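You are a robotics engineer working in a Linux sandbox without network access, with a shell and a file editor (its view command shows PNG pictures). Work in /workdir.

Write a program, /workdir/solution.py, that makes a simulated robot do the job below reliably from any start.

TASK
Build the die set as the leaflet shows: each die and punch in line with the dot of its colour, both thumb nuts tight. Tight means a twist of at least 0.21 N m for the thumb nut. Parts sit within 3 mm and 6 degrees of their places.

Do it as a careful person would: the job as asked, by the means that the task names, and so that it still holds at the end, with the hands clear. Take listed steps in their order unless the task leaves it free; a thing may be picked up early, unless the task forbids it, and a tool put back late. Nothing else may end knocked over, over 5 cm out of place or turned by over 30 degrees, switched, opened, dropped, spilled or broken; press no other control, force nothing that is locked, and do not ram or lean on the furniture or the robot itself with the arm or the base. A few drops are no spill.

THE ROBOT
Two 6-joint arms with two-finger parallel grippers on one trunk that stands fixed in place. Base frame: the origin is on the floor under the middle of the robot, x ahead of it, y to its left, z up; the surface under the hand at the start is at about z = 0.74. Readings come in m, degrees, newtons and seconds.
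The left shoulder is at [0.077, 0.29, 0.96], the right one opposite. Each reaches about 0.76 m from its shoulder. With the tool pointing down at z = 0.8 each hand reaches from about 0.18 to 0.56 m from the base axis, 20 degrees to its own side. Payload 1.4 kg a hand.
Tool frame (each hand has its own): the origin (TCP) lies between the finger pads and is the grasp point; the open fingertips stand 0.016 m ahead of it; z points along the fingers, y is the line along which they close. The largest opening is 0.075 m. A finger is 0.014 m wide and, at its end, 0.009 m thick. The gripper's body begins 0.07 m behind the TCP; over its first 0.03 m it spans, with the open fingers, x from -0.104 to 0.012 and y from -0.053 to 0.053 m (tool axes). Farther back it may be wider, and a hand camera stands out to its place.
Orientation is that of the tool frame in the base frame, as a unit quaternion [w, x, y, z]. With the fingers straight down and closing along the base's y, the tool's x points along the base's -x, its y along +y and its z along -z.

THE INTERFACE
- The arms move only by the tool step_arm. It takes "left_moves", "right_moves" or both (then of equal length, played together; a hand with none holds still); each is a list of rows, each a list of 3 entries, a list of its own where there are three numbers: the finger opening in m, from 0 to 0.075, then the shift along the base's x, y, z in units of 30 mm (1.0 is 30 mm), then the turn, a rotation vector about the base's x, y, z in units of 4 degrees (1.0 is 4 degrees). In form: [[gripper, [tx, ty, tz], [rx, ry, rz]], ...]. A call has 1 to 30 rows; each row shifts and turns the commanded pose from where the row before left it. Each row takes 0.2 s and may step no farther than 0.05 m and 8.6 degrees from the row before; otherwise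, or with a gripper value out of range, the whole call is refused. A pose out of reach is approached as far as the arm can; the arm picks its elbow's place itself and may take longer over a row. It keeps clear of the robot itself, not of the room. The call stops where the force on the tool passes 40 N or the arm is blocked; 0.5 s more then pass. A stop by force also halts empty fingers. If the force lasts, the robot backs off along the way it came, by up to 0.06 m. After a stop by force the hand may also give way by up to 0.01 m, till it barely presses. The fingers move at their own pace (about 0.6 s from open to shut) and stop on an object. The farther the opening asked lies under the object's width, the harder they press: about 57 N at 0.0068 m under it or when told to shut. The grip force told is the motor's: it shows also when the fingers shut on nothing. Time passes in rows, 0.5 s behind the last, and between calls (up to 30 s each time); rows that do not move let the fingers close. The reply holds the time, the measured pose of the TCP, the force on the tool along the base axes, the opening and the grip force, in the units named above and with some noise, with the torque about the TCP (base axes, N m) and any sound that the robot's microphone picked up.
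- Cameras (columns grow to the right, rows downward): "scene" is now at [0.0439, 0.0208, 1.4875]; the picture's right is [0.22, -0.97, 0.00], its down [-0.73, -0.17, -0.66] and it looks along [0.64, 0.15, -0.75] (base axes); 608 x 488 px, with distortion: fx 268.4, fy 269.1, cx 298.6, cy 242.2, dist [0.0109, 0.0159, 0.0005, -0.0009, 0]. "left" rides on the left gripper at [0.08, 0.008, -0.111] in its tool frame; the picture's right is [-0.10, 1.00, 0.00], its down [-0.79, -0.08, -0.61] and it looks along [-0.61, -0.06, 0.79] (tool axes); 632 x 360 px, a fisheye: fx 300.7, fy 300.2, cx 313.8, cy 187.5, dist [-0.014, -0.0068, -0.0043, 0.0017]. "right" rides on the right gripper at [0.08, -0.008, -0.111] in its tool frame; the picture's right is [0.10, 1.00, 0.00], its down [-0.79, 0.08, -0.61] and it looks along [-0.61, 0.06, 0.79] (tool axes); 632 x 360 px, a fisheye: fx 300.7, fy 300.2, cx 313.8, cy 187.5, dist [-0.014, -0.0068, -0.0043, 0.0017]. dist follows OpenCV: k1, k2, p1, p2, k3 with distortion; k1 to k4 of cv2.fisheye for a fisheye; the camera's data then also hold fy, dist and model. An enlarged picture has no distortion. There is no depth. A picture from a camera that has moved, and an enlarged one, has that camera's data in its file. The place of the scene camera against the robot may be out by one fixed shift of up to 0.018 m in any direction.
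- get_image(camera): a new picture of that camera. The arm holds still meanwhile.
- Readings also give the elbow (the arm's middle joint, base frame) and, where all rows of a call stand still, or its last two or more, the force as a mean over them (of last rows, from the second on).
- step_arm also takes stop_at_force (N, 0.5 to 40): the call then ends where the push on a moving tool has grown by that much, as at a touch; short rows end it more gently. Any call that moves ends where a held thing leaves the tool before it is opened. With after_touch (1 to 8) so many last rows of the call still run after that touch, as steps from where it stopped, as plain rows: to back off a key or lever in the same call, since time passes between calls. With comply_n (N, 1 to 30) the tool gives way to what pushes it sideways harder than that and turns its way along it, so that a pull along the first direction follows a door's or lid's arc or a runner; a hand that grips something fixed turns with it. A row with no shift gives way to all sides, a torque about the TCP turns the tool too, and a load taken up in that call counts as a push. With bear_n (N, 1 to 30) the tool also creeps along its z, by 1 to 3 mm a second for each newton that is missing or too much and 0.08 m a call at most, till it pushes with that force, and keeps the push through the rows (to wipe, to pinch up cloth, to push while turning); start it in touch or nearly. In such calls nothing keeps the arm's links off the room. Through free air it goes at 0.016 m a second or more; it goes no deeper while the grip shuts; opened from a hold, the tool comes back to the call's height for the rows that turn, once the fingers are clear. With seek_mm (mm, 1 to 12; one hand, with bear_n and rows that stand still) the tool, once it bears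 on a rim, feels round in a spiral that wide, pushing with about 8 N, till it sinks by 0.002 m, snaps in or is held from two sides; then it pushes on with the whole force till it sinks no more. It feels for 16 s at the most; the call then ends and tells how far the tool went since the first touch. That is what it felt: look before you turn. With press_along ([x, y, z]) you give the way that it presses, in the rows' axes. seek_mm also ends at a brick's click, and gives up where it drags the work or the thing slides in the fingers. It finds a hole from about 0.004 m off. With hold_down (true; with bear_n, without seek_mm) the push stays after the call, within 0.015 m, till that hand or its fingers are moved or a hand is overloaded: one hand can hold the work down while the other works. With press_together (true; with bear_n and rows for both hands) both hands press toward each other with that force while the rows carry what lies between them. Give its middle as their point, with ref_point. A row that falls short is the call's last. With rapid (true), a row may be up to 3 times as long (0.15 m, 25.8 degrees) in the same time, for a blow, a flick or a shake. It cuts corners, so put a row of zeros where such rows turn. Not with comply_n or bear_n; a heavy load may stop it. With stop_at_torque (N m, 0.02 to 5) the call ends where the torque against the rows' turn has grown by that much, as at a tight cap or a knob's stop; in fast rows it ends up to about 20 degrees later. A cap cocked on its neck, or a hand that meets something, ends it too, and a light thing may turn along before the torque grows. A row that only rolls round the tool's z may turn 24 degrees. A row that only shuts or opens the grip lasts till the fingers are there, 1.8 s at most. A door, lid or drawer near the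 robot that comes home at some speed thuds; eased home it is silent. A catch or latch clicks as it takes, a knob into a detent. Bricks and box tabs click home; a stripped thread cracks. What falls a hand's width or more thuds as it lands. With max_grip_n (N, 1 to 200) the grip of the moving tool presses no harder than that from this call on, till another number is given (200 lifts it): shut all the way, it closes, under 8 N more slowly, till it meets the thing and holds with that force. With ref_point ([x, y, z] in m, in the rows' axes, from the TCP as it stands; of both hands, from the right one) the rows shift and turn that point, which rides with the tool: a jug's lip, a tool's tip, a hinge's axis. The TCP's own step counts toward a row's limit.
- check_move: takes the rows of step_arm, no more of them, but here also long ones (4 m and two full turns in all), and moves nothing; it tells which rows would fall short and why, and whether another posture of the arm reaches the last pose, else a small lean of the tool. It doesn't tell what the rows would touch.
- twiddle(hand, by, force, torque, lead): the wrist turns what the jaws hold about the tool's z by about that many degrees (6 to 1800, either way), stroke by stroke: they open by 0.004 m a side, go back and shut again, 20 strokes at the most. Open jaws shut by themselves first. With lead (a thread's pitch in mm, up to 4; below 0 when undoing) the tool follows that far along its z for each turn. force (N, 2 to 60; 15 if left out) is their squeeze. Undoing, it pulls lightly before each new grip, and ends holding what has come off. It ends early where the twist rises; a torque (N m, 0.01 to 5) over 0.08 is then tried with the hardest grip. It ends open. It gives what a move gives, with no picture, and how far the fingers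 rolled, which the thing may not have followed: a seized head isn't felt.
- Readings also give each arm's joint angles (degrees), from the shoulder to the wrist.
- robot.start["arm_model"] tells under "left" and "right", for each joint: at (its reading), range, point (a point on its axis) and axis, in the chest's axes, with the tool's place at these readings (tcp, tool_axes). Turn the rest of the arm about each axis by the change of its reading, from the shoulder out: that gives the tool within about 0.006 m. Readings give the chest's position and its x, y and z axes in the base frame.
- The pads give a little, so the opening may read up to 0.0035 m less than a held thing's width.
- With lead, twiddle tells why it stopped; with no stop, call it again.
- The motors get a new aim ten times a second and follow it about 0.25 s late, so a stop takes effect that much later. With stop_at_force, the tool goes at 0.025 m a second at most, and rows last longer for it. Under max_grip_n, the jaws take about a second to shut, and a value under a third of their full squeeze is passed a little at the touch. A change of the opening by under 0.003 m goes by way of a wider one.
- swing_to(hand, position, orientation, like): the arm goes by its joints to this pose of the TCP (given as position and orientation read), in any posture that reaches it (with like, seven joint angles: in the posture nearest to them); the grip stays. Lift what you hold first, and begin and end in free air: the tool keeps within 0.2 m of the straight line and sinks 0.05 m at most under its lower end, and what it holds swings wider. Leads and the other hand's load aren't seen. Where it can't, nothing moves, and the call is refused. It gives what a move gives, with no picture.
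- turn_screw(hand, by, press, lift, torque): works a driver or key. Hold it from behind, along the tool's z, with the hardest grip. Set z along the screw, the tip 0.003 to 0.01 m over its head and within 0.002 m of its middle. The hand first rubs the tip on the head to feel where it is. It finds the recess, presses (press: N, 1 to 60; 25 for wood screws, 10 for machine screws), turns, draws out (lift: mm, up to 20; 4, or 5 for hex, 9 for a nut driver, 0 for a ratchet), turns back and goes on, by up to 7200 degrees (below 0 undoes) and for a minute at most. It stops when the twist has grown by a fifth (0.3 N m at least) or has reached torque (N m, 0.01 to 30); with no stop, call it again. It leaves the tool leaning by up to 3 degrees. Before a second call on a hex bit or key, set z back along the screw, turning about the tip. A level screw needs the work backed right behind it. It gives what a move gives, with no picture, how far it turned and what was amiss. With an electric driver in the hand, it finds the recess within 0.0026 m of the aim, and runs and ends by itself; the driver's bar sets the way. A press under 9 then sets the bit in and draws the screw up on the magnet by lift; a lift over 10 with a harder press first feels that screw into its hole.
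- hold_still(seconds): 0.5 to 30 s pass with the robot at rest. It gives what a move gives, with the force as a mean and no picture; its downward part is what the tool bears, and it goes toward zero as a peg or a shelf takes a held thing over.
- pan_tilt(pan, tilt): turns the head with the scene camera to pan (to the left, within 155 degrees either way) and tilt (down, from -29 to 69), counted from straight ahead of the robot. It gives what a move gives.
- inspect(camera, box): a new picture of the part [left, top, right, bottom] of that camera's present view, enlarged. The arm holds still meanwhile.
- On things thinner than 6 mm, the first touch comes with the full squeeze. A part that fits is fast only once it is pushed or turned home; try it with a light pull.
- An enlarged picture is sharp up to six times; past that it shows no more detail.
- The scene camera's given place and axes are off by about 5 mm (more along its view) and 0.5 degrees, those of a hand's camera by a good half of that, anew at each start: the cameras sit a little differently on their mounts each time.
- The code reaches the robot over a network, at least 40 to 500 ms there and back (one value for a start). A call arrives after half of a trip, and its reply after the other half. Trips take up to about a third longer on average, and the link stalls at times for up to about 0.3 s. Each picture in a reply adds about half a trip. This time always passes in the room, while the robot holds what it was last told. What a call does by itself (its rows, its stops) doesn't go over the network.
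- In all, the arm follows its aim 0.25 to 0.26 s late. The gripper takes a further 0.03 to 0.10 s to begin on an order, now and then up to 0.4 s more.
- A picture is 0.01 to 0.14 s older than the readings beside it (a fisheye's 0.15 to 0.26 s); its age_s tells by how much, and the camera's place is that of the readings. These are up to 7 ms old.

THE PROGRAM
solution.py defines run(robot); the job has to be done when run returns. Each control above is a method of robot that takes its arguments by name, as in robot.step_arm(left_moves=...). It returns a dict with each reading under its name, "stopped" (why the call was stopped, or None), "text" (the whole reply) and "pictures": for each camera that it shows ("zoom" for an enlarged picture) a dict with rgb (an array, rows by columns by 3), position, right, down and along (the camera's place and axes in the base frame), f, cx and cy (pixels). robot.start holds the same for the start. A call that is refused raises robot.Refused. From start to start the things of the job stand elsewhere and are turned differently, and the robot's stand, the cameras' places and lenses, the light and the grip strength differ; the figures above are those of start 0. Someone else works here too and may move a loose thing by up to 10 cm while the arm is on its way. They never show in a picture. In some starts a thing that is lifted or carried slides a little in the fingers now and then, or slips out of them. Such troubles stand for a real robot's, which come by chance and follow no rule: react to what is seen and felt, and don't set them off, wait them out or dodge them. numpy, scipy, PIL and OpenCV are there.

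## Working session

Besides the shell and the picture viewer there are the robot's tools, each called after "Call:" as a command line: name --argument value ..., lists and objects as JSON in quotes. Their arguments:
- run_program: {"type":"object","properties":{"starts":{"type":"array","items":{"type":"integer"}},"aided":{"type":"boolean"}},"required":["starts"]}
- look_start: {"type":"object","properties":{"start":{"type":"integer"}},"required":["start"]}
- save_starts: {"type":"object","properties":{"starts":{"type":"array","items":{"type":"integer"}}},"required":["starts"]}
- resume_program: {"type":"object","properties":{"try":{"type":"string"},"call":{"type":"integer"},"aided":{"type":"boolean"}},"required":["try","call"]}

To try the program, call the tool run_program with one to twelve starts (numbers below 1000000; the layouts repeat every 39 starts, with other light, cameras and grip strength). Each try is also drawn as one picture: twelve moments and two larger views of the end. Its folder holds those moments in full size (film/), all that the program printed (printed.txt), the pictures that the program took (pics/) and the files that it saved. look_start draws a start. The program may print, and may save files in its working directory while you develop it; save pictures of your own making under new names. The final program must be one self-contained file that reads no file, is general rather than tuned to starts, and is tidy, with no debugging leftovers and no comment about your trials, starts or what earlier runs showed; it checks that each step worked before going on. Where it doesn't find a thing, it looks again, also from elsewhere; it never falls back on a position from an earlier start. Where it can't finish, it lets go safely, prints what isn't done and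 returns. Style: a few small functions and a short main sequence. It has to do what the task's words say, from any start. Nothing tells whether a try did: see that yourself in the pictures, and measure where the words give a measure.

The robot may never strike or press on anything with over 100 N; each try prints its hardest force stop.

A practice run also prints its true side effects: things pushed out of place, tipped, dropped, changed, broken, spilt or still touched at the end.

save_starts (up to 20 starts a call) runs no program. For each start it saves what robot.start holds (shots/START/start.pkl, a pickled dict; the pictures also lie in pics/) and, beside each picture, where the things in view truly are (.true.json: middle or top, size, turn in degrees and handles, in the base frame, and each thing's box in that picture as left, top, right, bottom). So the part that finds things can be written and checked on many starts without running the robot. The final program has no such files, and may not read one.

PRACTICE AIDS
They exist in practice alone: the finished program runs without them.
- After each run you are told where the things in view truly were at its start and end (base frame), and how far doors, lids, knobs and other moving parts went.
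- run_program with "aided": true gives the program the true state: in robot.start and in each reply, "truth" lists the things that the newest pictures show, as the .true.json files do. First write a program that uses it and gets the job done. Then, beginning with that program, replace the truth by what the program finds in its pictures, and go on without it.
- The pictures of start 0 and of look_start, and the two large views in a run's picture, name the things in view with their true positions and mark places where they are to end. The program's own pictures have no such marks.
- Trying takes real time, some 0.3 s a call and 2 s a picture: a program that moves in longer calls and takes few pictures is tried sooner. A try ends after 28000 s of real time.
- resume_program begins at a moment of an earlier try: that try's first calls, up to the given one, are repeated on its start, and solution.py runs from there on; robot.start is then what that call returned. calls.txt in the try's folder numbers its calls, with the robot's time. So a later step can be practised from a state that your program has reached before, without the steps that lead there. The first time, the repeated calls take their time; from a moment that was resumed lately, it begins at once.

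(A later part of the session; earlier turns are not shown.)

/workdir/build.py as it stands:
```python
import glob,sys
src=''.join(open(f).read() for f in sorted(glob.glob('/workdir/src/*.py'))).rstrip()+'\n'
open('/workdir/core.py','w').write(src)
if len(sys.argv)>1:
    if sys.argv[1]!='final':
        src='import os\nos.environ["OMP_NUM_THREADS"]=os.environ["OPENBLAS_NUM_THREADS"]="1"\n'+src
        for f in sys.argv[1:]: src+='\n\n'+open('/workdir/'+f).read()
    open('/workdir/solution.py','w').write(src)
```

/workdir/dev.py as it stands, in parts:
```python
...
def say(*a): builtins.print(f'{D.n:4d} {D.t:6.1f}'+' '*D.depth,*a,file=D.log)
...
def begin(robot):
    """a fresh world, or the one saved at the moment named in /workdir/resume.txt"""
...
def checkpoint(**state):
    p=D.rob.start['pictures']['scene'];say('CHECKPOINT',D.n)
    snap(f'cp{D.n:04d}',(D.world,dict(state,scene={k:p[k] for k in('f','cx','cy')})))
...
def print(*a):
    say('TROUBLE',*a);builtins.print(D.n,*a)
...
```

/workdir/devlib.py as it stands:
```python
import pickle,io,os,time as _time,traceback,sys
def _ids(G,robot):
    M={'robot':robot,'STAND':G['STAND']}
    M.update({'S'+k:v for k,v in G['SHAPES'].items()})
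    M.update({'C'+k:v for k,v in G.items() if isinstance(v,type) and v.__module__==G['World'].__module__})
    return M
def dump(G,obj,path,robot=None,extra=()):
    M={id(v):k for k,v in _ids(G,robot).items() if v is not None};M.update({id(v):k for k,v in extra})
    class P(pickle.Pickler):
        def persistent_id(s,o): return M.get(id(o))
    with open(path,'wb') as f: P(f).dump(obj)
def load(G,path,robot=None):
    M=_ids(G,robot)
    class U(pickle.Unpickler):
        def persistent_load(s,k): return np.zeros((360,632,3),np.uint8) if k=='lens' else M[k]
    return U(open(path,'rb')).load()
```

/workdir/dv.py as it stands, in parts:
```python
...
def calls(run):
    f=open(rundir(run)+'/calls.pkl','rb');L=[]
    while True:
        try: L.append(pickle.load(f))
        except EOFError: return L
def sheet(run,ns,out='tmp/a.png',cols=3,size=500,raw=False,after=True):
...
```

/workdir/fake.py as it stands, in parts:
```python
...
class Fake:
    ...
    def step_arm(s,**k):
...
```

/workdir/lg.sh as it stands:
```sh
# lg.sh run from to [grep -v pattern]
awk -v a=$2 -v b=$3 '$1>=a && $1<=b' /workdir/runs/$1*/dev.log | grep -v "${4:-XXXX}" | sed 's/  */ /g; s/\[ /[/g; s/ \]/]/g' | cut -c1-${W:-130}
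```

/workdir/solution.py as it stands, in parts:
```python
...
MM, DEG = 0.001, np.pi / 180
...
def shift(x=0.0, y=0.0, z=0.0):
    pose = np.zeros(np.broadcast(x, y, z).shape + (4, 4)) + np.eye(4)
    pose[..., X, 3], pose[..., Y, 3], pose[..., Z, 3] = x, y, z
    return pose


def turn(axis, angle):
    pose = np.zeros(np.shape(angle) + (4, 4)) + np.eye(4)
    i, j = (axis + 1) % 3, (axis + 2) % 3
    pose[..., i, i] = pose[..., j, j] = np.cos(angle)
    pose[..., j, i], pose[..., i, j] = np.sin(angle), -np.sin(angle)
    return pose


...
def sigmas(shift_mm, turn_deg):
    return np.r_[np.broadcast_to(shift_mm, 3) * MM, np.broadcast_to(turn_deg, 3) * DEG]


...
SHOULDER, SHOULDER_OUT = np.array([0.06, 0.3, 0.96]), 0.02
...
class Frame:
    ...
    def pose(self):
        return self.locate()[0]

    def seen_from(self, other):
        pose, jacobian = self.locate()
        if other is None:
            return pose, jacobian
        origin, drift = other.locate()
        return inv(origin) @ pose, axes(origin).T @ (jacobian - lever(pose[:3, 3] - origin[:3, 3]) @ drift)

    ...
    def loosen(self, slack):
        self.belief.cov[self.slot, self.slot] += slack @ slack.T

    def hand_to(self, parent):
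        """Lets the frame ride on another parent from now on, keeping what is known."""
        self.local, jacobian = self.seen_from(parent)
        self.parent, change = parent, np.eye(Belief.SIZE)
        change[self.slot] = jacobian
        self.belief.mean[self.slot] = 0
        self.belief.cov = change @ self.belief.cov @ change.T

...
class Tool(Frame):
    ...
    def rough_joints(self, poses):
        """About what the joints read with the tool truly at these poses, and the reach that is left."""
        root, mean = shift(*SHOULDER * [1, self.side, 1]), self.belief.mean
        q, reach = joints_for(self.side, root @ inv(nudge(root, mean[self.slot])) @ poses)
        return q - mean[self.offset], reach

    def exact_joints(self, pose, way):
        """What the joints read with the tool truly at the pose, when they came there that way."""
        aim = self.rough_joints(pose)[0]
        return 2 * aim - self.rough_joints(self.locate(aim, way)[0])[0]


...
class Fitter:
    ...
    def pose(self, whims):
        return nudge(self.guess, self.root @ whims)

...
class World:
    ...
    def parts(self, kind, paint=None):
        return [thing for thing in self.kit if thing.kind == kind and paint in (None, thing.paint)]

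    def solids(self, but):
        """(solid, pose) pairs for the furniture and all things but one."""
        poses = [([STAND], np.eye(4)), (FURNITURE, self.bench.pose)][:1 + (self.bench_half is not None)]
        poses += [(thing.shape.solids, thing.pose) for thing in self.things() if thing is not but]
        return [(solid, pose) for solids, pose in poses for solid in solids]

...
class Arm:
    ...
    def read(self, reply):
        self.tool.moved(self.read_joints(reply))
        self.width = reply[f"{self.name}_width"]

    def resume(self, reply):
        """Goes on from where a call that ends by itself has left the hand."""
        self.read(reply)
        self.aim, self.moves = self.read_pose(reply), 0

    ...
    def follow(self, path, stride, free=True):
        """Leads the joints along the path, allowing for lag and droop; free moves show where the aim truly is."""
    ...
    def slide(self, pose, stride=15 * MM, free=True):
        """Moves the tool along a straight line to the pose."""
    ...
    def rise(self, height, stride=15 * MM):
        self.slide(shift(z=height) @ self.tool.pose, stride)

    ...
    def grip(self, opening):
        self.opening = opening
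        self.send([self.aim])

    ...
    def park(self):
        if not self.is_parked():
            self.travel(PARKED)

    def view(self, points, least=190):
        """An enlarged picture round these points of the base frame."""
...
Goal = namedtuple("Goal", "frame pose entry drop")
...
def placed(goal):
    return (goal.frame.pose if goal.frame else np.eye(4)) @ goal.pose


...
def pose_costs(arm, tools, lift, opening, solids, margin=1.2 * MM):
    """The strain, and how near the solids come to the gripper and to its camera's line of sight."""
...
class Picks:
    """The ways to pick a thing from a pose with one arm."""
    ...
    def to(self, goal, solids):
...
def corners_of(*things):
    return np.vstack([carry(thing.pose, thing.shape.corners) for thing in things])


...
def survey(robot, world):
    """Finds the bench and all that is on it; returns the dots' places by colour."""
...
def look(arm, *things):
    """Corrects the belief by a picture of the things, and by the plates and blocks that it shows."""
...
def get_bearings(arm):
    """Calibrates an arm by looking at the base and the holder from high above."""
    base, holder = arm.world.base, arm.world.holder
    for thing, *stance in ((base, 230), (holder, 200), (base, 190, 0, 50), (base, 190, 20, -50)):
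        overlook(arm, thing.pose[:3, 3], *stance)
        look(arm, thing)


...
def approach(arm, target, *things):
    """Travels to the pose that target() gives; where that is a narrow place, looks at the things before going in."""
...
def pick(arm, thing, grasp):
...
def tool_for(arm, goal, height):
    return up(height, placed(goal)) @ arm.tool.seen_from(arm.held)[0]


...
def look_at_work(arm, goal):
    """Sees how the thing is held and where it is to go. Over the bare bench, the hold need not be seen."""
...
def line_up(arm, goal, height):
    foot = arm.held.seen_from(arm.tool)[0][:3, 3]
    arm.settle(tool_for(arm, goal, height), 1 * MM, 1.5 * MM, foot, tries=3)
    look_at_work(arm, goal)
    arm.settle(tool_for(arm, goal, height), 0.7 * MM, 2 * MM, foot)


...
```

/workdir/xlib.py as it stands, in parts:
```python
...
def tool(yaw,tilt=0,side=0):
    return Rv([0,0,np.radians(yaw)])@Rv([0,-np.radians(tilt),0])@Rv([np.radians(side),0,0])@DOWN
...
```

```bash
cd /workdir && cat > x13.py <<'E'
def tn():
    out=[]
    for a in D.last.get('truth',()):
        if 'nut' in a['name'] and a['centre'][2]>.8: out.append(f"z{a['centre'][2]*1000-740:.0f} y{a['yaw']:.0f} t{a['tilt']} xy{np.array(a['centre'][:2])*1000}")
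        if 'base' in a['name']: out.append(f"base{np.array(a['centre'][:2])*1000} {a['yaw']}")
    return ' '.join(out)
def extra(r): return [l for l in r['text'].split('\n') if not l.startswith(('left_','right','chest','head','t:','truth'))]
def spins_ok(arm,goal,hold,solids):
    sp=np.arange(-360,361,5)
    c=pose_costs(arm,placed(goal)@turn(Z,sp*DEG)@hold,0.0,38*MM,solids,2*MM)
    ok=np.isfinite(c)&(c<12);runs=np.split(np.arange(len(sp)),np.flatnonzero(np.diff(ok))+1)
    r=max((r for r in runs if ok[r[0]]),key=len)
    return sp[r[-1]]*DEG,sp[r[0]]*DEG
def arc(arm,goal,hold,a0,a1,free):
    poses=placed(goal)@turn(Z,np.linspace(a0,a1,25))@hold
    rough=arm.tool.rough_joints(poses)[0];way=np.sign(np.gradient(rough,axis=0))
    path=np.array([arm.tool.exact_joints(p,w) for p,w in zip(poses,way)])
    arm.follow(path,30*MM,free)
def rd(arm,tag):
    L=D.last;say(tag,'J6',L['left_joint angles'][-1],'F',L['left_force'],'T',L['left_wrist_torque'],'w',L['left_width'],L['left_gripper_force'],tn())
@guarded
def run(robot):
    rob,w,st=begin(robot);s=int(os.getcwd().split('start')[-1]);arm=w.arms[0]
    dots=survey(rob,w);get_bearings(arm);w.arms[1].park()
    nut=min(w.parts('nut'),key=lambda t:abs(norm(t.pose[:2,3]-SHOULDER[:2])-.35))
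    goal=Goal(w.base,shift(63*MM,0,127*MM),2*MM,0)
    move=Picks(arm,nut,nut.pose,w.solids(nut)).to(goal,w.solids(nut))
    pick(arm,nut,move.grasp)
    hold=arm.tool.seen_from(nut)[0];a0,a1=spins_ok(arm,goal,hold,w.solids(nut));say('range',a0/DEG,a1/DEG)
    g0=goal._replace(pose=goal.pose@turn(Z,a0-3*DEG))
    approach(arm,lambda:tool_for(arm,g0,20*MM),w.base);look_at_work(arm,g0);line_up(arm,g0,5*MM)
    checkpoint(dots=dots,i=0)
    arm.slide(tool_for(arm,g0,-3*MM),3*MM,free=False);look_at_work(arm,g0);rd(arm,'on stud')
    hold=arm.tool.seen_from(nut)[0]
    if s%2:
        for k in range(9):
            t=D.t;r=rob.twiddle(hand='left',by=720,torque=0.3,lead=1.25);arm.resume(r);say(extra(r),r['stopped'],D.t-t);rd(arm,'tw')
            arm.view(corners_of(nut));say(tn())
            if 'twist' in r['text'] or r['stopped']:
                D.stops=getattr(D,'stops',0)+1
                if D.stops>1: break
    else:
        z=-2*MM;rob.step_arm(left_moves=[[0.,[0,0,0],[0,0,0]]],max_grip_n=12)
        for k in range(34):
            g=goal._replace(pose=shift(z=z)@goal.pose)
            arc(arm,g,hold,a0,a1,False);rd(arm,f'stroke {k}')
            arm.grip(38*MM)
            if k==0: arm.held=None;nut.hand_to(w.base)
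            nut.loosen(np.diag(sigmas([.2,.2,1.5],[1,1,0])));look(arm,nut)
            z=nut.seen_from(w.base)[0][Z,3]-127*MM-1*MM;say('seen z',z/MM+128)
            g=goal._replace(pose=shift(z=z)@goal.pose)
            arc(arm,g,hold,a1,a0,True);arm.grip(0.);rd(arm,'regrip')
        arm.grip(38*MM)
    arm.rise(40*MM)
E
python build.py dev.py x13.py && python -c "import ast;ast.parse(open('solution.py').read())"
```

```text
(no output)
```

Call:
run_program --starts '[3,4,5]' --aided true

```text
start 3: the program ran to its end; ended at 182 s after 46 calls; force stops 0; side effects: none; picture: runs/029_start3/film.png
truly, at the start (base frame, m): die set base middle [0.319, 0.273, 0.804], turned -65.0 degrees; green die middle [0.279, -0.067, 0.752], turned 142.0 degrees; green punch middle [0.39, -0.103, 0.777], turned -100.0 degrees; red die middle [0.353, -0.056, 0.798], turned -100.0 degrees; red punch middle [0.376, -0.182, 0.777], turned -100.0 degrees; yellow die middle [0.333, -0.174, 0.798], turned -100.0 degrees; yellow punch middle [0.396, -0.064, 0.777], turned -100.0 degrees; blue die middle [0.262, -0.213, 0.752], turned -152.0 degrees; blue punch middle [0.383, -0.142, 0.777], turned -100.0 degrees; black stripper plate middle [0.367, 0.618, 0.756], turned -96.0 degrees; silver punch plate middle [0.442, 0.611, 0.757], turned -96.0 degrees; orange top plate middle [0.258, 0.529, 0.752], turned 119.0 degrees; bronze spacer middle [0.275, -0.015, 0.748], turned 86.0 degrees; purple spring middle [0.284, 0.057, 0.756], turned -159.0 degrees; bronze spacer middle [0.258, -0.112, 0.748], turned 165.0 degrees; purple spring middle [0.344, 0.082, 0.756], turned 30.0 degrees
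truly, at the end (base frame, m): die set base middle [0.314, 0.271, 0.804], turned -69.0 degrees; green die middle [0.279, -0.067, 0.752], turned 142.0 degrees; green punch middle [0.39, -0.103, 0.777], turned -100.0 degrees; red die middle [0.353, -0.056, 0.798], turned -100.0 degrees; red punch middle [0.376, -0.182, 0.777], turned -100.0 degrees; yellow die middle [0.333, -0.174, 0.798], turned -100.0 degrees; yellow punch middle [0.396, -0.064, 0.777], turned -100.0 degrees; blue die middle [0.262, -0.213, 0.752], turned -152.0 degrees; blue punch middle [0.383, -0.142, 0.777], turned -100.0 degrees; black stripper plate middle [0.367, 0.618, 0.756], turned -96.0 degrees; silver punch plate middle [0.442, 0.611, 0.757], turned -96.0 degrees; orange top plate middle [0.258, 0.529, 0.752], turned 119.0 degrees; bronze spacer middle [0.275, -0.015, 0.748], turned 86.0 degrees; purple spring middle [0.284, 0.057, 0.756], turned -159.0 degrees; bronze spacer middle [0.258, -0.112, 0.748], turned 165.0 degrees; purple spring middle [0.344, 0.082, 0.756], turned 30.0 degrees
EXC 46 Trouble('the left arm stopped in row 5 (left hand): the held thing left the tool; the commanded pose is now the measured one')
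cpu 14

start 4: the program ran to its end; ended at 293 s after 110 calls; force stops 0; side effects: ds nut1 is still touched; picture: runs/029_start4/film.png
truly, at the start (base frame, m): die set base middle [0.371, 0.28, 0.804], turned -109.0 degrees; green die middle [0.395, 0.129, 0.752], turned 180.0 degrees; green punch middle [0.434, -0.077, 0.777], turned -80.0 degrees; red die middle [0.384, -0.045, 0.798], turned -80.0 degrees; red punch middle [0.448, -0.156, 0.777], turned -80.0 degrees; yellow die middle [0.405, -0.163, 0.798], turned -80.0 degrees; yellow punch middle [0.427, -0.038, 0.777], turned -80.0 degrees; blue die middle [0.549, -0.226, 0.752], turned -30.0 degrees; blue punch middle [0.441, -0.116, 0.777], turned -80.0 degrees; black stripper plate middle [0.462, 0.6, 0.756], turned -67.0 degrees; silver punch plate middle [0.532, 0.63, 0.757], turned -67.0 degrees; orange top plate middle [0.305, 0.628, 0.746], turned 72.0 degrees; bronze spacer middle [0.267, 0.405, 0.748], turned 78.0 degrees; purple spring middle [0.508, -0.041, 0.756], turned 42.0 degrees; bronze spacer middle [0.528, -0.129, 0.748], turned 62.0 degrees; purple spring middle [0.285, -0.054, 0.756], turned 116.0 degrees
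truly, at the end (base frame, m): die set base middle [0.371, 0.28, 0.804], turned -109.0 degrees; green die middle [0.395, 0.129, 0.752], turned 180.0 degrees; green punch middle [0.434, -0.077, 0.777], turned -80.0 degrees; red die middle [0.384, -0.045, 0.798], turned -80.0 degrees; red punch middle [0.448, -0.156, 0.777], turned -80.0 degrees; yellow die middle [0.405, -0.163, 0.798], turned -80.0 degrees; yellow punch middle [0.427, -0.038, 0.777], turned -80.0 degrees; blue die middle [0.549, -0.226, 0.752], turned -30.0 degrees; blue punch middle [0.441, -0.116, 0.777], turned -80.0 degrees; black stripper plate middle [0.462, 0.6, 0.756], turned -67.0 degrees; silver punch plate middle [0.532, 0.63, 0.757], turned -67.0 degrees; orange top plate middle [0.305, 0.628, 0.746], turned 72.0 degrees; bronze spacer middle [0.267, 0.405, 0.748], turned 78.0 degrees; purple spring middle [0.508, -0.041, 0.756], turned 42.0 degrees; bronze spacer middle [0.528, -0.129, 0.748], turned 62.0 degrees; purple spring middle [0.285, -0.054, 0.756], turned 116.0 degrees
EXC 110 Trouble('the left arm stopped in row 14 (left hand): the held thing left the tool; the commanded pose is now the measured one')
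cpu 28

start 5: the program ran to its end; ended at 125 s after 44 calls; force stops 0; side effects: ds nut0 is still touched; picture: runs/029_start5/film.png
truly, at the start (base frame, m): die set base middle [0.396, 0.294, 0.804], turned -146.0 degrees; green die middle [0.661, -0.078, 0.752], turned 177.0 degrees; green punch middle [0.49, -0.1, 0.777], turned -79.0 degrees; red die middle [0.439, -0.069, 0.798], turned -79.0 degrees; red punch middle [0.506, -0.178, 0.777], turned -79.0 degrees; yellow die middle [0.463, -0.187, 0.798], turned -79.0 degrees; yellow punch middle [0.482, -0.06, 0.777], turned -79.0 degrees; blue die middle [0.39, 0.145, 0.752], turned 168.0 degrees; blue punch middle [0.498, -0.139, 0.777], turned -79.0 degrees; black stripper plate middle [0.479, 0.566, 0.756], turned -77.0 degrees; silver punch plate middle [0.553, 0.583, 0.757], turned -77.0 degrees; orange top plate middle [0.405, 0.549, 0.758], turned -77.0 degrees; bronze spacer middle [0.6, -0.116, 0.748], turned -115.0 degrees; purple spring middle [0.608, -0.212, 0.756], turned -3.0 degrees; bronze spacer middle [0.439, -0.287, 0.748], turned -147.0 degrees; purple spring middle [0.341, -0.153, 0.756], turned 66.0 degrees
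truly, at the end (base frame, m): die set base middle [0.389, 0.288, 0.81], turned -144.0 degrees; green die middle [0.661, -0.078, 0.752], turned 177.0 degrees; green punch middle [0.49, -0.1, 0.777], turned -79.0 degrees; red die middle [0.439, -0.069, 0.798], turned -79.0 degrees; red punch middle [0.506, -0.178, 0.777], turned -79.0 degrees; yellow die middle [0.463, -0.187, 0.798], turned -79.0 degrees; yellow punch middle [0.482, -0.06, 0.777], turned -79.0 degrees; blue die middle [0.39, 0.145, 0.752], turned 168.0 degrees; blue punch middle [0.498, -0.139, 0.777], turned -79.0 degrees; black stripper plate middle [0.479, 0.566, 0.756], turned -77.0 degrees; silver punch plate middle [0.553, 0.583, 0.757], turned -77.0 degrees; orange top plate middle [0.405, 0.549, 0.758], turned -77.0 degrees; bronze spacer middle [0.6, -0.116, 0.748], turned -115.0 degrees; purple spring middle [0.608, -0.212, 0.756], turned -3.0 degrees; bronze spacer middle [0.439, -0.287, 0.748], turned -147.0 degrees; purple spring middle [0.341, -0.153, 0.756], turned 66.0 degrees
EXC 44 Trouble('the left arm is held up')
cpu 14
```

```bash
cd /workdir && W=260 bash lg.sh 029_start3 38 46 'see silver holder\|plate\|File\|\^\|  r=\|^ *[a-z]' | cut -c1-330; echo; W=400 bash lg.sh 029_start5 36 44 'see silver holder\|plate'
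```

```text
 38 60.2 slide 7.7 miss [0. 0.1 -2. 0.1 0.2 -0.] F [-1.7, 0.1, 2.9]
 39 60.2 see black nut 0.72 d [0. 0. -0. -0. 0.1 -0.] sd[0.3 0.1 0.5] f554
 39 60.2 see silver base 0.88 d [-0.7 -0. -0. 0. -0. -0.1] sd[0.3 0.3 0.4] f554
 39 60.2 over [0.2 1. -0.9] entry 2 L0.2
 39 60.2 on stud J6 108.2 F [-1.7, 0.1, 2.9] T [-0.01, 0.08, 0.04] w 0.0282 53.3 base[319. 273.] -65.0
 40 126.2 ['fingers rolled: 235.0', 'strokes: 5'] None 66.0
 40 126.2 tw J6 -116.6 F [-0.6, 0.9, 0.3] T [0.07, 0.04, 0.14] w 0.075 0.1 base[319. 273.] -65.0
 41 126.2 base[319. 273.] -65.0
 42 154.6 !! twiddle the arm has no room for the strokes ['fingers rolled: 3.0', 'strokes: 3', 'stopped: the arm has no room for the strokes']
 42 154.6 ['fingers rolled: 3.0', 'strokes: 3', 'stopped: the arm has no room for the strokes'] the arm has no room for the strokes 28.39999999999999
 42 154.6 tw J6 -116.5 F [3.5, -1.0, 0.3] T [-0.09, 0.1, 0.11] w 0.0297 10.2 base[319. 273.] -65.0
 43 154.6 base[319. 273.] -65.0
 44 180.1 !! twiddle the arm has no room for the strokes ['fingers rolled: 3.0', 'strokes: 3', 'stopped: the arm has no room for the strokes']
 44 180.1 ['fingers rolled: 3.0', 'strokes: 3', 'stopped: the arm has no room for the strokes'] the arm has no room for the strokes 25.5
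 44 180.1 tw J6 -116.4 F [3.7, -0.2, -0.4] T [-0.12, 0.06, 0.11] w 0.027 10.6 base[319. 273.] -65.0
 45 180.1 base[319. 273.] -65.0
 46 182.2 !! step_arm stopped in row 5 (left hand): the held thing left the tool; the commanded pose is now the measured one ['stopped in row 5 (left hand): the held thing left the tool; the commanded pose is now the measured one']
 46 182.2 Traceback (most recent call last):

 36 61.5 slide 1.2 miss [0.2 -0.6 0.5 -0.3 -0.2 -0.4] F [0.9, -0.7, -0.8]
 37 62.6 slide 0.8 miss [0.2 0.1 0. -0. -0. 0.] F [0.9, -1.3, -2.0]
 37 62.6 CHECKPOINT 37
 38 64.8 slide 8.0 miss [-0.8 0.2 -1.9 -0.1 0.1 0.1] F [0.7, -0.2, 2.3]
 39 64.8 see black nut 0.71 d [-0. -0. 0. 0. 0. 0.] sd[0.3 0.1 0.5] f567
 39 64.8 see silver base 0.83 d [0. 0.2 0.5 -0.1 -0. 0.] sd[0.3 0.2 0.4] f567
 39 64.8 over [0.5 -0.8 -0.7] entry 2 L0.2
 39 64.8 on stud J6 108.0 F [0.7, -0.2, 2.3] T [0.05, 0.05, -0.01] w 0.0282 54.4 base[396. 294.] -146.0
 40 97.4 !! twiddle the arm has no room for the strokes ['fingers rolled: 234.0', 'strokes: 5', 'stopped: the arm has no room for the strokes']
 40 97.4 ['fingers rolled: 234.0', 'strokes: 5', 'stopped: the arm has no room for the strokes'] the arm has no room for the strokes 32.60000000000001
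 40 97.4 tw J6 -117.4 F [4.9, 1.8, 0.5] T [-0.16, 0.0, -0.01] w 0.0296 13.3 base[396. 294.] -146.0
 41 97.4 base[396. 294.] -146.0
 42 122.6 !! twiddle the arm has no room for the strokes ['fingers rolled: 3.0', 'strokes: 3', 'stopped: the arm has no room for the strokes']
 42 122.6 ['fingers rolled: 3.0', 'strokes: 3', 'stopped: the arm has no room for the strokes'] the arm has no room for the strokes 25.19999999999999
 42 122.6 tw J6 -117.5 F [4.0, 0.5, 0.4] T [-0.13, 0.03, 0.09] w 0.0297 10.8 base[396. 294.] -146.0
 43 122.6 base[396. 294.] -146.0
 44 124.6 Traceback (most recent call last):
```

```bash
cd /workdir && W=170 bash lg.sh 029_start4 36 110 'see silver\|plate\|grip 38\|grip 0' | head -70; python - <<'E'
from dv import *
L=calls('029_start3');print([a for a in L[-1][3]['truth']if 'base' in a['name']]);print(sorted({a['name'] for l in L for a in l[3].get('truth',())}))
print([l[3]['text'][-700:] for l in L if l[1]=='twiddle'][0])
E
```

```text
 36 74.9 see black nut 0.62/0.63 d [0. -0. -0. 0.1 0.1 0.] sd[0.3 0.1 0.5] f577
 36 74.9 over [-0.2 0.1 5.4] entry 2 L0.1
 36 74.9 CHECKPOINT 36
 37 77.7 slide 8.4 miss [0.2 -0.1 0.3 -0.2 -0.1 -0.1] F [0.7, 0.0, 2.6]
 38 77.7 see black nut 0.63/0.65 d [0. -0. -0. -0. 0. -0.] sd[0.3 0.1 0.5] f558
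 38 77.7 over [0.3 -0. -3.4] entry 2 L0.2
 38 77.7 on stud J6 107.9 F [0.7, 0.0, 2.6] T [0.02, 0.07, -0.01] w 0.0284 54.0 base[371. 280.] -109.0
 41 88.8 stroke 0 J6 -112.2 F [2.2, -1.9, -0.2] T [-0.05, 0.05, 0.0] w 0.0287 14.3 base[371. 280.] -109.0
 43 90.1 see black nut 0.59 d [0.3 -0.6 5.2 -1.5 0.1 0.1] sd[0.3 0.1 0.6] f909
 43 90.1 seen z 118.85882078833664
 46 101.2 regrip J6 111.2 F [2.2, -0.5, -0.3] T [-0.02, 0.08, -0.01] w 0.0292 14.2 base[371. 280.] -109.0
 48 109.7 stroke 1 J6 -112.4 F [4.2, -1.8, 0.9] T [0.0, 0.11, 0.1] w 0.0289 11.9 base[371. 280.] -109.0
 50 111.0 see black nut 0.70 d [-0.2 -0.8 0.9 0.4 0.7 -0.1] sd[0.4 0.1 0.6] f914
 50 111.0 seen z 117.53750929617878
 53 122.2 regrip J6 111.0 F [3.4, 0.3, 0.2] T [-0.08, 0.0, -0.06] w 0.0286 15.0 base[371. 280.] -109.0
 55 130.7 stroke 2 J6 -112.4 F [3.0, -2.1, 0.4] T [-0.09, 0.0, 0.05] w 0.0286 15.1 base[371. 280.] -109.0
 57 132.0 see black nut 0.70 d [-0.2 -0.6 0.2 0.1 0.5 -0.] sd[0.4 0.1 0.6] f914
 57 132.0 seen z 117.00582414301519
 60 143.1 regrip J6 111.1 F [2.7, 0.3, 0.5] T [-0.06, 0.14, 0.0] w 0.0287 14.1 base[371. 280.] -109.0
 62 151.5 stroke 3 J6 -112.2 F [4.8, -3.0, 1.1] T [-0.02, 0.14, 0.09] w 0.0287 14.6 base[371. 280.] -109.0
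 64 152.8 see black nut 0.71 d [-0.2 -0.3 0.7 -0.1 0.1 -0.] sd[0.4 0.1 0.6] f914
 64 152.8 seen z 116.02708401012084
 67 164.1 regrip J6 111.2 F [2.6, 0.4, -0.3] T [0.02, 0.02, -0.03] w 0.0285 14.5 base[371. 280.] -109.0
 69 172.5 stroke 4 J6 -112.0 F [3.0, -1.0, 0.1] T [-0.21, -0.16, 0.05] w 0.0285 15.1 base[371. 280.] -109.0
 71 173.8 see black nut 0.72 d [-0.4 -0.2 0.6 0.1 -0.2 0.] sd[0.4 0.1 0.6] f913
 71 173.8 seen z 115.3725398522144
 74 185.0 regrip J6 111.1 F [2.5, 0.6, 0.1] T [-0.01, 0.12, -0.02] w 0.0286 14.0 base[371. 280.] -109.0
 76 193.5 stroke 5 J6 -112.4 F [4.2, -2.4, 0.2] T [0.0, 0.13, 0.05] w 0.0286 13.9 base[371. 280.] -109.0
 78 194.8 see black nut 0.73 d [-0. -0.5 1. 0.1 0.1 -0.1] sd[0.4 0.1 0.6] f914
 78 194.8 seen z 114.35264468915018
 81 205.8 regrip J6 111.2 F [3.4, -0.5, 0.4] T [-0.05, 0.07, -0.03] w 0.0285 14.8 base[371. 280.] -109.0
 83 214.3 stroke 6 J6 -112.4 F [3.4, -2.4, 1.1] T [-0.07, -0.16, 0.1] w 0.0285 14.9 base[371. 280.] -109.0
 85 215.6 see black nut 0.74 d [-0.1 -0.4 0.8 0.1 -0.1 -0.] sd[0.4 0.1 0.6] f914
 85 215.6 seen z 113.54788628647438
 88 226.7 regrip J6 111.1 F [4.2, 1.2, 1.3] T [-0.02, 0.22, -0.07] w 0.0285 13.8 base[371. 280.] -109.0
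 90 235.2 stroke 7 J6 -112.3 F [2.7, -2.4, 0.4] T [0.03, 0.04, 0.09] w 0.0285 13.9 base[371. 280.] -109.0
 92 236.3 see black nut 0.71 d [-0. -0.3 0.8 -0. -0.1 -0.] sd[0.4 0.1 0.6] f913
 92 236.3 seen z 112.49713962532537
 95 247.7 regrip J6 111.4 F [2.3, -0.1, 0.4] T [-0.02, -0.06, 0.0] w 0.0284 10.6 base[371. 280.] -109.0
 97 256.2 stroke 8 J6 -112.3 F [3.8, -1.4, -0.1] T [-0.08, -0.03, 0.05] w 0.0284 10.1 base[371. 280.] -109.0
 99 257.6 see black nut 0.74 d [-0.2 -0. 0.7 -0. -0. 0.] sd[0.4 0.1 0.6] f914
 99 257.6 seen z 111.61790445411602
 102 268.8 regrip J6 111.4 F [2.7, 0.5, 0.4] T [-0.03, 0.1, 0.0] w 0.0286 14.7 base[371. 280.] -109.0
 104 277.3 stroke 9 J6 -110.8 F [4.0, -2.2, -0.2] T [-0.14, 0.01, 0.27] w 0.0286 15.2 base[371. 280.] -109.0
 106 278.4 see black nut 0.69 d [-0. -0.6 1. 0.1 -0.1 -0.] sd[0.4 0.1 0.6] f913
 106 278.4 seen z 110.8276205675851
 109 289.5 regrip J6 111.4 F [4.5, -0.2, -0.2] T [-0.09, 0.04, -0.07] w 0.0289 14.3 base[371. 280.] -109.0
 110 293.1 !! step_arm stopped in row 14 (left hand): the held thing left the tool; the commanded pose is now the measured one ['stopped in row 14 (left hand): the held t
 110 293.1 Traceback (most recent call last):
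[{'name': 'die set base', 'centre': [0.314, 0.271, 0.804], 'size': [0.17, 0.08, 0.128], 'yaw': -69.0, 'tilt': 0, 'foot_top_z': [0.74, 0.868]}]
['black stripper plate', 'blue die', 'blue punch', 'bronze spacer', 'die set base', 'green die', 'green punch', 'orange top plate', 'purple spring', 'red die', 'red punch', 'silver punch plate', 'yellow die', 'yellow punch']
, 0.46]
left_wrist_torque: [0.07, 0.04, 0.14]
left_width: 0.075
left_gripper_force: 0.1
left_joint angles: [25.2, 5.6, 0.0, 125.1, 48.3, 90.6, -116.6]
left_elbow: [0.1018, 0.2801, 1.2211]
right_position: [0.0752, -0.4795, 0.995]
right_orientation: [-0.003, 0.675, 0.738, 0.0]
right_force: [0.4, -0.8, 0.1]
right_mean force: [0.32, -0.51, -0.11]
right_wrist_torque: [-0.05, 0.03, -0.03]
right_width: 0.0749
right_gripper_force: 0.0
right_joint angles: [-85.0, -10.2, 0.0, 110.5, 80.0, 90.2, 0.0]
right_elbow: [0.0572, -0.2726, 1.2193]
chest position: [0.0002, 0.0001, 0.9599]
chest axes: [[1.0, 0.0, 0.0], [0.0, 1.0, 0.0], [0.0, 0.0, 1.0]]
head pan, tilt: [12.0, 55.1]
fingers rolled: 235.0
strokes: 5
```

```bash
cd /workdir && python - <<'E'
from dv import *
sheet('029_start4',[36,38,43,71,99,106],size=420)
L=calls('029_start4');r=L[-1][3];print(r['left_joint angles'],r['left_wrist_torque'],r['left_width'],r['left_gripper_force'],r['left_force'],r['text'][-300:])
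E
cat > solution.py <<'E'
import numpy as np
from scipy.spatial.transform import Rotation
def run(robot):
    r=robot.step_arm(left_moves=[[0.,[0,0,0],[0,0,0]]]*3,max_grip_n=200)
    log=open('dev.log','w')
    def show(r):
        print(r['t'],r['left_joint angles'][-1],r['left_wrist_torque'],r['left_force'],r['left_width'],r['stopped'],[l for l in r['text'].split('\n')[20:] if not l.startswith(('left','right','chest','head','t:','truth'))],[(a['centre'],a['yaw']) for a in r.get('truth',()) if 'base' in a['name']],file=log)
    show(r)
    for k in range(45):
        w,x,y,z=r['left_orientation'];ax=Rotation.from_quat([x,y,z,w]).as_matrix()[:,2]
        r=robot.step_arm(left_moves=[[0.,[0,0,0],(ax*.25).tolist()]]*2+[[0.,[0,0,0],[0,0,0]]]*2);show(r)
    robot.step_arm(left_moves=[[0.04,[0,0,0],[0,0,0]]])
    robot.get_image(camera='left')
E
```

```text
[10.9, 14.3, 0.0, 111.8, 44.0, 89.6, 27.7] [0.03, -0.01, -0.03] 0.0165 0.1 [2.4, -0.2, 1.8] 78]
left joints allow a turn about the tool's z of: [150.0, -90.0]
chest position: [0.0, -0.0001, 0.96]
chest axes: [[1.0, 0.0, 0.0], [0.0, 1.0, 0.0], [0.0, 0.0, 1.0]]
head pan, tilt: [11.9, 54.9]
stopped in row 14 (left hand): the held thing left the tool; the commanded pose is now the measured one
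```

Call:
resume_program --try "029_start4" --call 109 --aided true

```text
start 4: the program ran to its end; ended at 364 s after 48 calls; force stops 0; side effects: none; picture: runs/030_start4/film.png
truly, at the start (base frame, m): die set base middle [0.371, 0.28, 0.804], turned -109.0 degrees; green die middle [0.395, 0.129, 0.752], turned 180.0 degrees; green punch middle [0.434, -0.077, 0.777], turned -80.0 degrees; red die middle [0.384, -0.045, 0.798], turned -80.0 degrees; red punch middle [0.448, -0.156, 0.777], turned -80.0 degrees; yellow die middle [0.405, -0.163, 0.798], turned -80.0 degrees; yellow punch middle [0.427, -0.038, 0.777], turned -80.0 degrees; blue die middle [0.549, -0.226, 0.752], turned -30.0 degrees; blue punch middle [0.441, -0.116, 0.777], turned -80.0 degrees; black stripper plate middle [0.462, 0.6, 0.756], turned -67.0 degrees; silver punch plate middle [0.532, 0.63, 0.757], turned -67.0 degrees; orange top plate middle [0.305, 0.628, 0.746], turned 72.0 degrees; bronze spacer middle [0.267, 0.405, 0.748], turned 78.0 degrees; purple spring middle [0.508, -0.041, 0.756], turned 42.0 degrees; bronze spacer middle [0.528, -0.129, 0.748], turned 62.0 degrees; purple spring middle [0.285, -0.054, 0.756], turned 116.0 degrees
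truly, at the end (base frame, m): die set base middle [0.371, 0.28, 0.804], turned -109.0 degrees; green die middle [0.395, 0.129, 0.752], turned 180.0 degrees; green punch middle [0.434, -0.077, 0.777], turned -80.0 degrees; red die middle [0.384, -0.045, 0.798], turned -80.0 degrees; red punch middle [0.448, -0.156, 0.777], turned -80.0 degrees; yellow die middle [0.405, -0.163, 0.798], turned -80.0 degrees; yellow punch middle [0.427, -0.038, 0.777], turned -80.0 degrees; blue die middle [0.549, -0.226, 0.752], turned -30.0 degrees; blue punch middle [0.441, -0.116, 0.777], turned -80.0 degrees; black stripper plate middle [0.462, 0.6, 0.756], turned -67.0 degrees; silver punch plate middle [0.532, 0.63, 0.757], turned -67.0 degrees; orange top plate middle [0.305, 0.628, 0.746], turned 72.0 degrees; bronze spacer middle [0.267, 0.405, 0.748], turned 78.0 degrees; purple spring middle [0.508, -0.041, 0.756], turned 42.0 degrees; bronze spacer middle [0.528, -0.129, 0.748], turned 62.0 degrees; purple spring middle [0.285, -0.054, 0.756], turned 116.0 degrees
```

View /workdir/tmp/a.png

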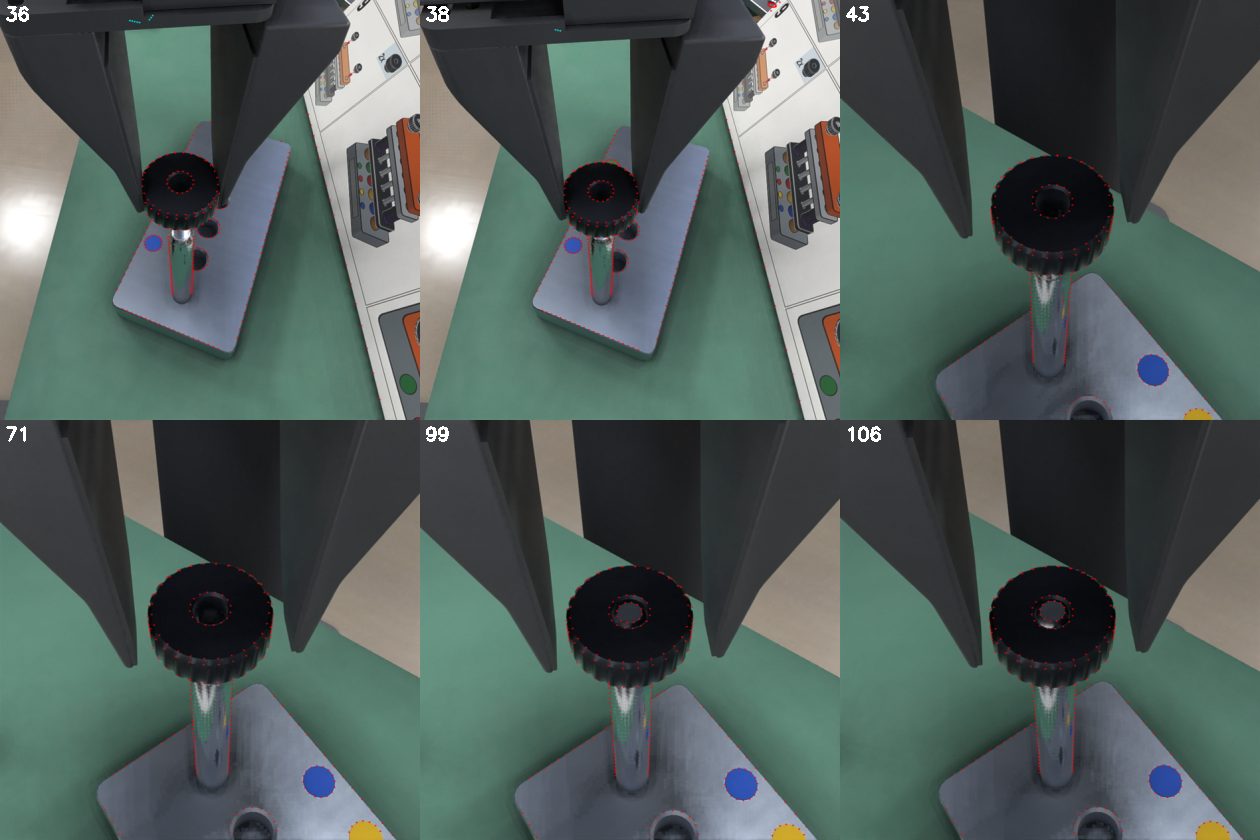

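```bash
cd /workdir && sed 's/\[(\[0.371, 0.28, 0.804\], -109.0)\]//; s/None \[\]//' runs/030_start4/dev.log | cut -c1-130
```

```text
285.8 111.4 [0.02, 0.33, -0.02] [4.7, 0.2, 0.8] 0.0286  
287.5 111.2 [-0.02, 0.2, 0.25] [1.1, -0.2, 0.2] 0.0282  
289.2 110.1 [-0.03, 0.26, 0.34] [-0.6, -0.2, -0.3] 0.0282  
290.9 108.2 [-0.14, 0.3, 0.34] [-1.1, 0.0, -0.2] 0.0282  
292.6 105.6 [-0.05, -0.02, 0.38] [-2.7, -1.1, 0.1] 0.0282  
294.3 103.3 [-0.05, 0.06, 0.39] [-3.4, -1.0, 0.1] 0.0282  
295.9 102.0 [-0.07, -0.27, 0.57] [-3.0, -1.8, -0.2] 0.0282  
297.6 101.6 [-0.04, 0.02, 0.76] [-2.7, -1.6, -0.1] 0.0283  
299.3 99.6 [-0.07, -0.17, 0.75] [-5.0, -1.6, 1.0] 0.0284  
301.0 97.5 [-0.06, -0.02, 0.7] [-4.0, -1.8, 0.4] 0.0284  
302.7 94.7 [-0.07, 0.02, 0.61] [-3.9, -1.9, 0.6] 0.0285  
304.4 92.7 [-0.02, 0.06, 0.57] [-2.5, -0.8, 0.2] 0.0287  
306.1 89.8 [-0.07, -0.03, 0.49] [-3.1, -0.9, 0.0] 0.0287  
307.7 87.7 [-0.07, 0.07, 0.43] [-3.5, -0.3, 0.7] 0.0285  
309.4 85.2 [-0.1, 0.0, 0.37] [-3.5, -0.2, -0.1] 0.0284  
311.1 82.7 [-0.08, -0.01, 0.29] [-4.2, -0.3, -0.1] 0.0286  
312.8 80.3 [-0.04, 0.11, 0.11] [-0.7, 0.8, -0.1] 0.0282  
314.4 78.8 [-0.07, 0.01, 0.21] [-3.3, 0.5, -0.1] 0.0281  
316.1 77.2 [-0.12, 0.06, 0.3] [-2.5, 1.5, -0.4] 0.028  
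317.8 76.1 [-0.1, 0.08, 0.42] [-2.8, 1.5, 0.1] 0.028  
319.5 74.9 [-0.11, -0.03, 0.55] [-3.5, 0.5, -0.4] 0.028  
321.2 73.4 [-0.15, -0.14, 0.68] [-4.3, 0.1, -1.0] 0.028  
322.9 72.0 [-0.09, -0.14, 0.76] [-5.0, 0.5, 0.6] 0.0281  
324.6 70.6 [0.01, -0.02, 0.79] [-3.4, 0.5, 0.0] 0.0282  
326.3 68.2 [-0.11, -0.06, 0.75] [-2.9, 1.1, -0.6] 0.0284  
328.0 66.1 [-0.04, -0.04, 0.63] [-3.8, 0.8, -0.5] 0.0286  
329.7 63.8 [0.01, 0.05, 0.59] [-3.1, 0.4, -0.3] 0.0286  
331.3 61.1 [-0.12, -0.03, 0.53] [-4.1, 1.4, -0.4] 0.0289  
333.0 59.2 [-0.01, 0.06, 0.44] [-1.4, 0.8, -0.1] 0.0289  
334.7 56.8 [0.02, 0.06, 0.39] [-3.0, 0.0, -0.5] 0.0288  
336.4 54.9 [-0.04, 0.01, 0.3] [-3.3, 0.0, 1.1] 0.0287  
338.1 52.2 [-0.03, 0.02, 0.16] [-4.0, 0.4, 1.2] 0.0281  
339.8 50.1 [0.03, 0.08, 0.15] [-1.4, 0.6, -0.6] 0.0283  
341.5 49.2 [0.05, 0.08, 0.33] [-1.8, 0.4, -0.1] 0.028  
343.2 47.7 [-0.04, -0.03, 0.41] [-2.1, 1.0, -0.1] 0.028  
344.9 46.8 [-0.03, -0.01, 0.55] [-4.4, 0.7, -0.5] 0.028  
346.6 45.8 [-0.11, -0.09, 0.6] [-3.4, 1.4, 0.2] 0.028  
348.3 44.2 [-0.06, -0.12, 0.7] [-4.2, 0.8, -0.6] 0.028  
350.0 42.6 [-0.15, -0.1, 0.71] [-3.8, 1.2, 0.5] 0.0281  
351.7 40.1 [-0.12, -0.15, 0.6] [-4.1, 0.9, 0.4] 0.028  
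353.3 38.5 [-0.05, -0.07, 0.64] [-3.4, 0.9, 0.2] 0.0281  
355.0 36.8 [-0.05, 0.0, 0.57] [-2.1, 1.2, -0.6] 0.0284  
356.8 32.4 [0.01, 0.03, 0.19] [-1.9, 0.1, -0.3] 0.0277  
358.4 30.9 [-0.11, -0.12, 0.19] [-2.6, 1.1, -0.4] 0.0278  
360.1 29.4 [-0.03, -0.13, 0.25] [-2.4, 0.2, -0.1] 0.0277  
361.8 28.1 [-0.06, -0.06, 0.3] [-1.4, 0.9, -0.5] 0.0274  
```

```bash
cd /workdir && cat build.py && cat sub.py && cat fake.py | head -80 && cat fk.sh fk_hook.py
```

```text
import glob,sys
src=''.join(open(f).read() for f in sorted(glob.glob('/workdir/src/*.py'))).rstrip()+'\n'
open('/workdir/core.py','w').write(src)
if len(sys.argv)>1:
    if sys.argv[1]!='final':
        src='import os\nos.environ["OMP_NUM_THREADS"]=os.environ["OPENBLAS_NUM_THREADS"]="1"\n'+src
        for f in sys.argv[1:]: src+='\n\n'+open('/workdir/'+f).read()
    open('/workdir/solution.py','w').write(src)
def sub(f,a,b,n=1):
    import glob
    f=glob.glob(f'/workdir/src/{f}*.py')[0] if isinstance(f,int) else f
    s=open(f).read(); assert s.count(a)>=1,(f,a); assert n is None or s.count(a)==n,(f,s.count(a),a); open(f,'w').write(s.replace(a,b))
"""kinematic stand-in: python fake.py start [upto] ; log in tmp/fake<start>/dev.log"""
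import sys,os
os.environ["OMP_NUM_THREADS"]=os.environ["OPENBLAS_NUM_THREADS"]="1"
import dv
s=int(sys.argv[1]);w0=dv.true_world(s);st=dv.pickle.load(open(f'/workdir/runs/008_start{s}/log.pkl','rb'))[0][2]
os.makedirs(f'/workdir/tmp/fake{s}',exist_ok=True);os.chdir(f'/workdir/tmp/fake{s}')
import core
G=vars(core);exec(open('/workdir/dev.py').read(),G)
from core import *
class Fake:
    class Refused(Exception): pass
    def __init__(s): s.start=st;s.t=0;s.width={h:.075 for h in SIDES};s.pose={}
    def reply(s):
        r=dict(t=s.t,stopped=None,text='')
        for h,side in SIDES.items():
            q=np.clip(joints_for(side,s.pose[h])[0],*JOINT_RANGE.T);P=links(side,q)[-1];x,y,z,w=Rotation.from_matrix(P[:3,:3]).as_quat()
            r.update({h+'_position':P[:3,3],h+'_orientation':[w,x,y,z],h+'_joint angles':np.insert(q/DEG,2,0),h+'_width':s.width[h],h+'_force':[0,0,0],h+'_gripper_force':0,h+'_wrist_torque':[0,0,0]})
        return r
    def step_arm(s,**k):
        for h in SIDES:
            for g,t,r in k.get(h+'_moves',()):
                assert norm(t)*.03<=.05 and norm(r)*4<=8.6 and 0<=g<=.075
                s.pose[h]=nudge(s.pose[h],np.r_[np.array(t)*.03,np.array(r)*4*DEG]);s.t+=.2
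                if g>0: s.width[h]=g
                else:
                    a=[a for a in w0.arms if a.name==h][0];p=a.tool.pose[:3,3]
                    s.width[h]=grip_width(a.held or min(w0.kit[2:],key=lambda t:norm(t.pose[:3,3]+[0,0,t.shape.height]-p)-.06*is_flat(t)*is_over(t,p)))-.001
        s.t+=.8;return s.reply()
F=Fake();rob=D.rob=Rec(F);D.world=w0
for a in w0.arms: a.robot=rob;F.pose[a.name]=a.aim.copy()
def view(arm,*a,**k): F.t+=.5;D.n+=1
Arm.view=view;World.observe=lambda *a,**k:True;Arm.lag=lambda s,q:np.full(6,1e-9)
def bv(robot,world):
    for arm in world.arms: arm.park()
G['bench_view']=bv;G['snap']=lambda *a:None
for a in w0.arms: a.park()
if os.environ.get('HOOK'): exec(open('/workdir/'+os.environ['HOOK']).read())
dots=dict(zip(COLOURS,STATIONS));t0=dv.time.time()
try:
    for arm in w0.arms[::-1]: get_bearings(arm)
    for t,g in steps(w0,dots): install(rob,w0,t,g)
    if 'fake_more' in G: fake_more(rob,w0)
except Trouble as e: builtins.print('FAIL',e)
builtins.print(s,f'calls {D.n} sim {F.t:.0f}s cpu {dv.time.time()-t0:.0f}s picks',open('dev.log').read().count('PICK'))
cd /workdir; python build.py; for s in ${@:-$(ls -d runs/008_start* | sed 's/.*start//' | sort -n)}; do echo $s; done | xargs -P2 -I{} sh -c 'python fake.py {} 2>&1 | tail -12 | uniq | cut -c1-150; grep -h leeway tmp/fake{}/dev.log | awk "{printf \"%s:%s/%s \",\$1,\$4,\$6} END{print \"\"}"'
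_tr0=Arm.travel
def _trv(arm,q):
    try: _tr0(arm,q)
    except Trouble:
        S=arm.world.solids(arm.held);names={id(so):f'{x}#{i}' for x in arm.world.things() for i,so in enumerate(x.shape.solids)};names.update({id(so):n for so,n in zip(FURNITURE+[STAND],['top','wall','sill','stand'])})
        for nm,qq in(('from',arm.tool.q),('to',q)):
            L=arm.ladder(qq,S);builtins.print(nm,qq/DEG,links(arm.side,qq)[-1][:3,3]/MM,'\n room',arm.room(L,S)/MM,'\n z',links(arm.side,L)[-1][:,2,3]/MM)
        A,B=arm.ladder(arm.tool.q,S),arm.ladder(q,S);P=spaced(arm.side,np.vstack([A[-1],B[-1]]),.02)
        R=np.array([arm.room(P,[x]) for x in S]);builtins.print([(round(R[:,i].min()/MM),names[id(S[R[:,i].argmin()][0])]) for i in range(len(P))])
        sys.exit()
Arm.travel=_trv
```

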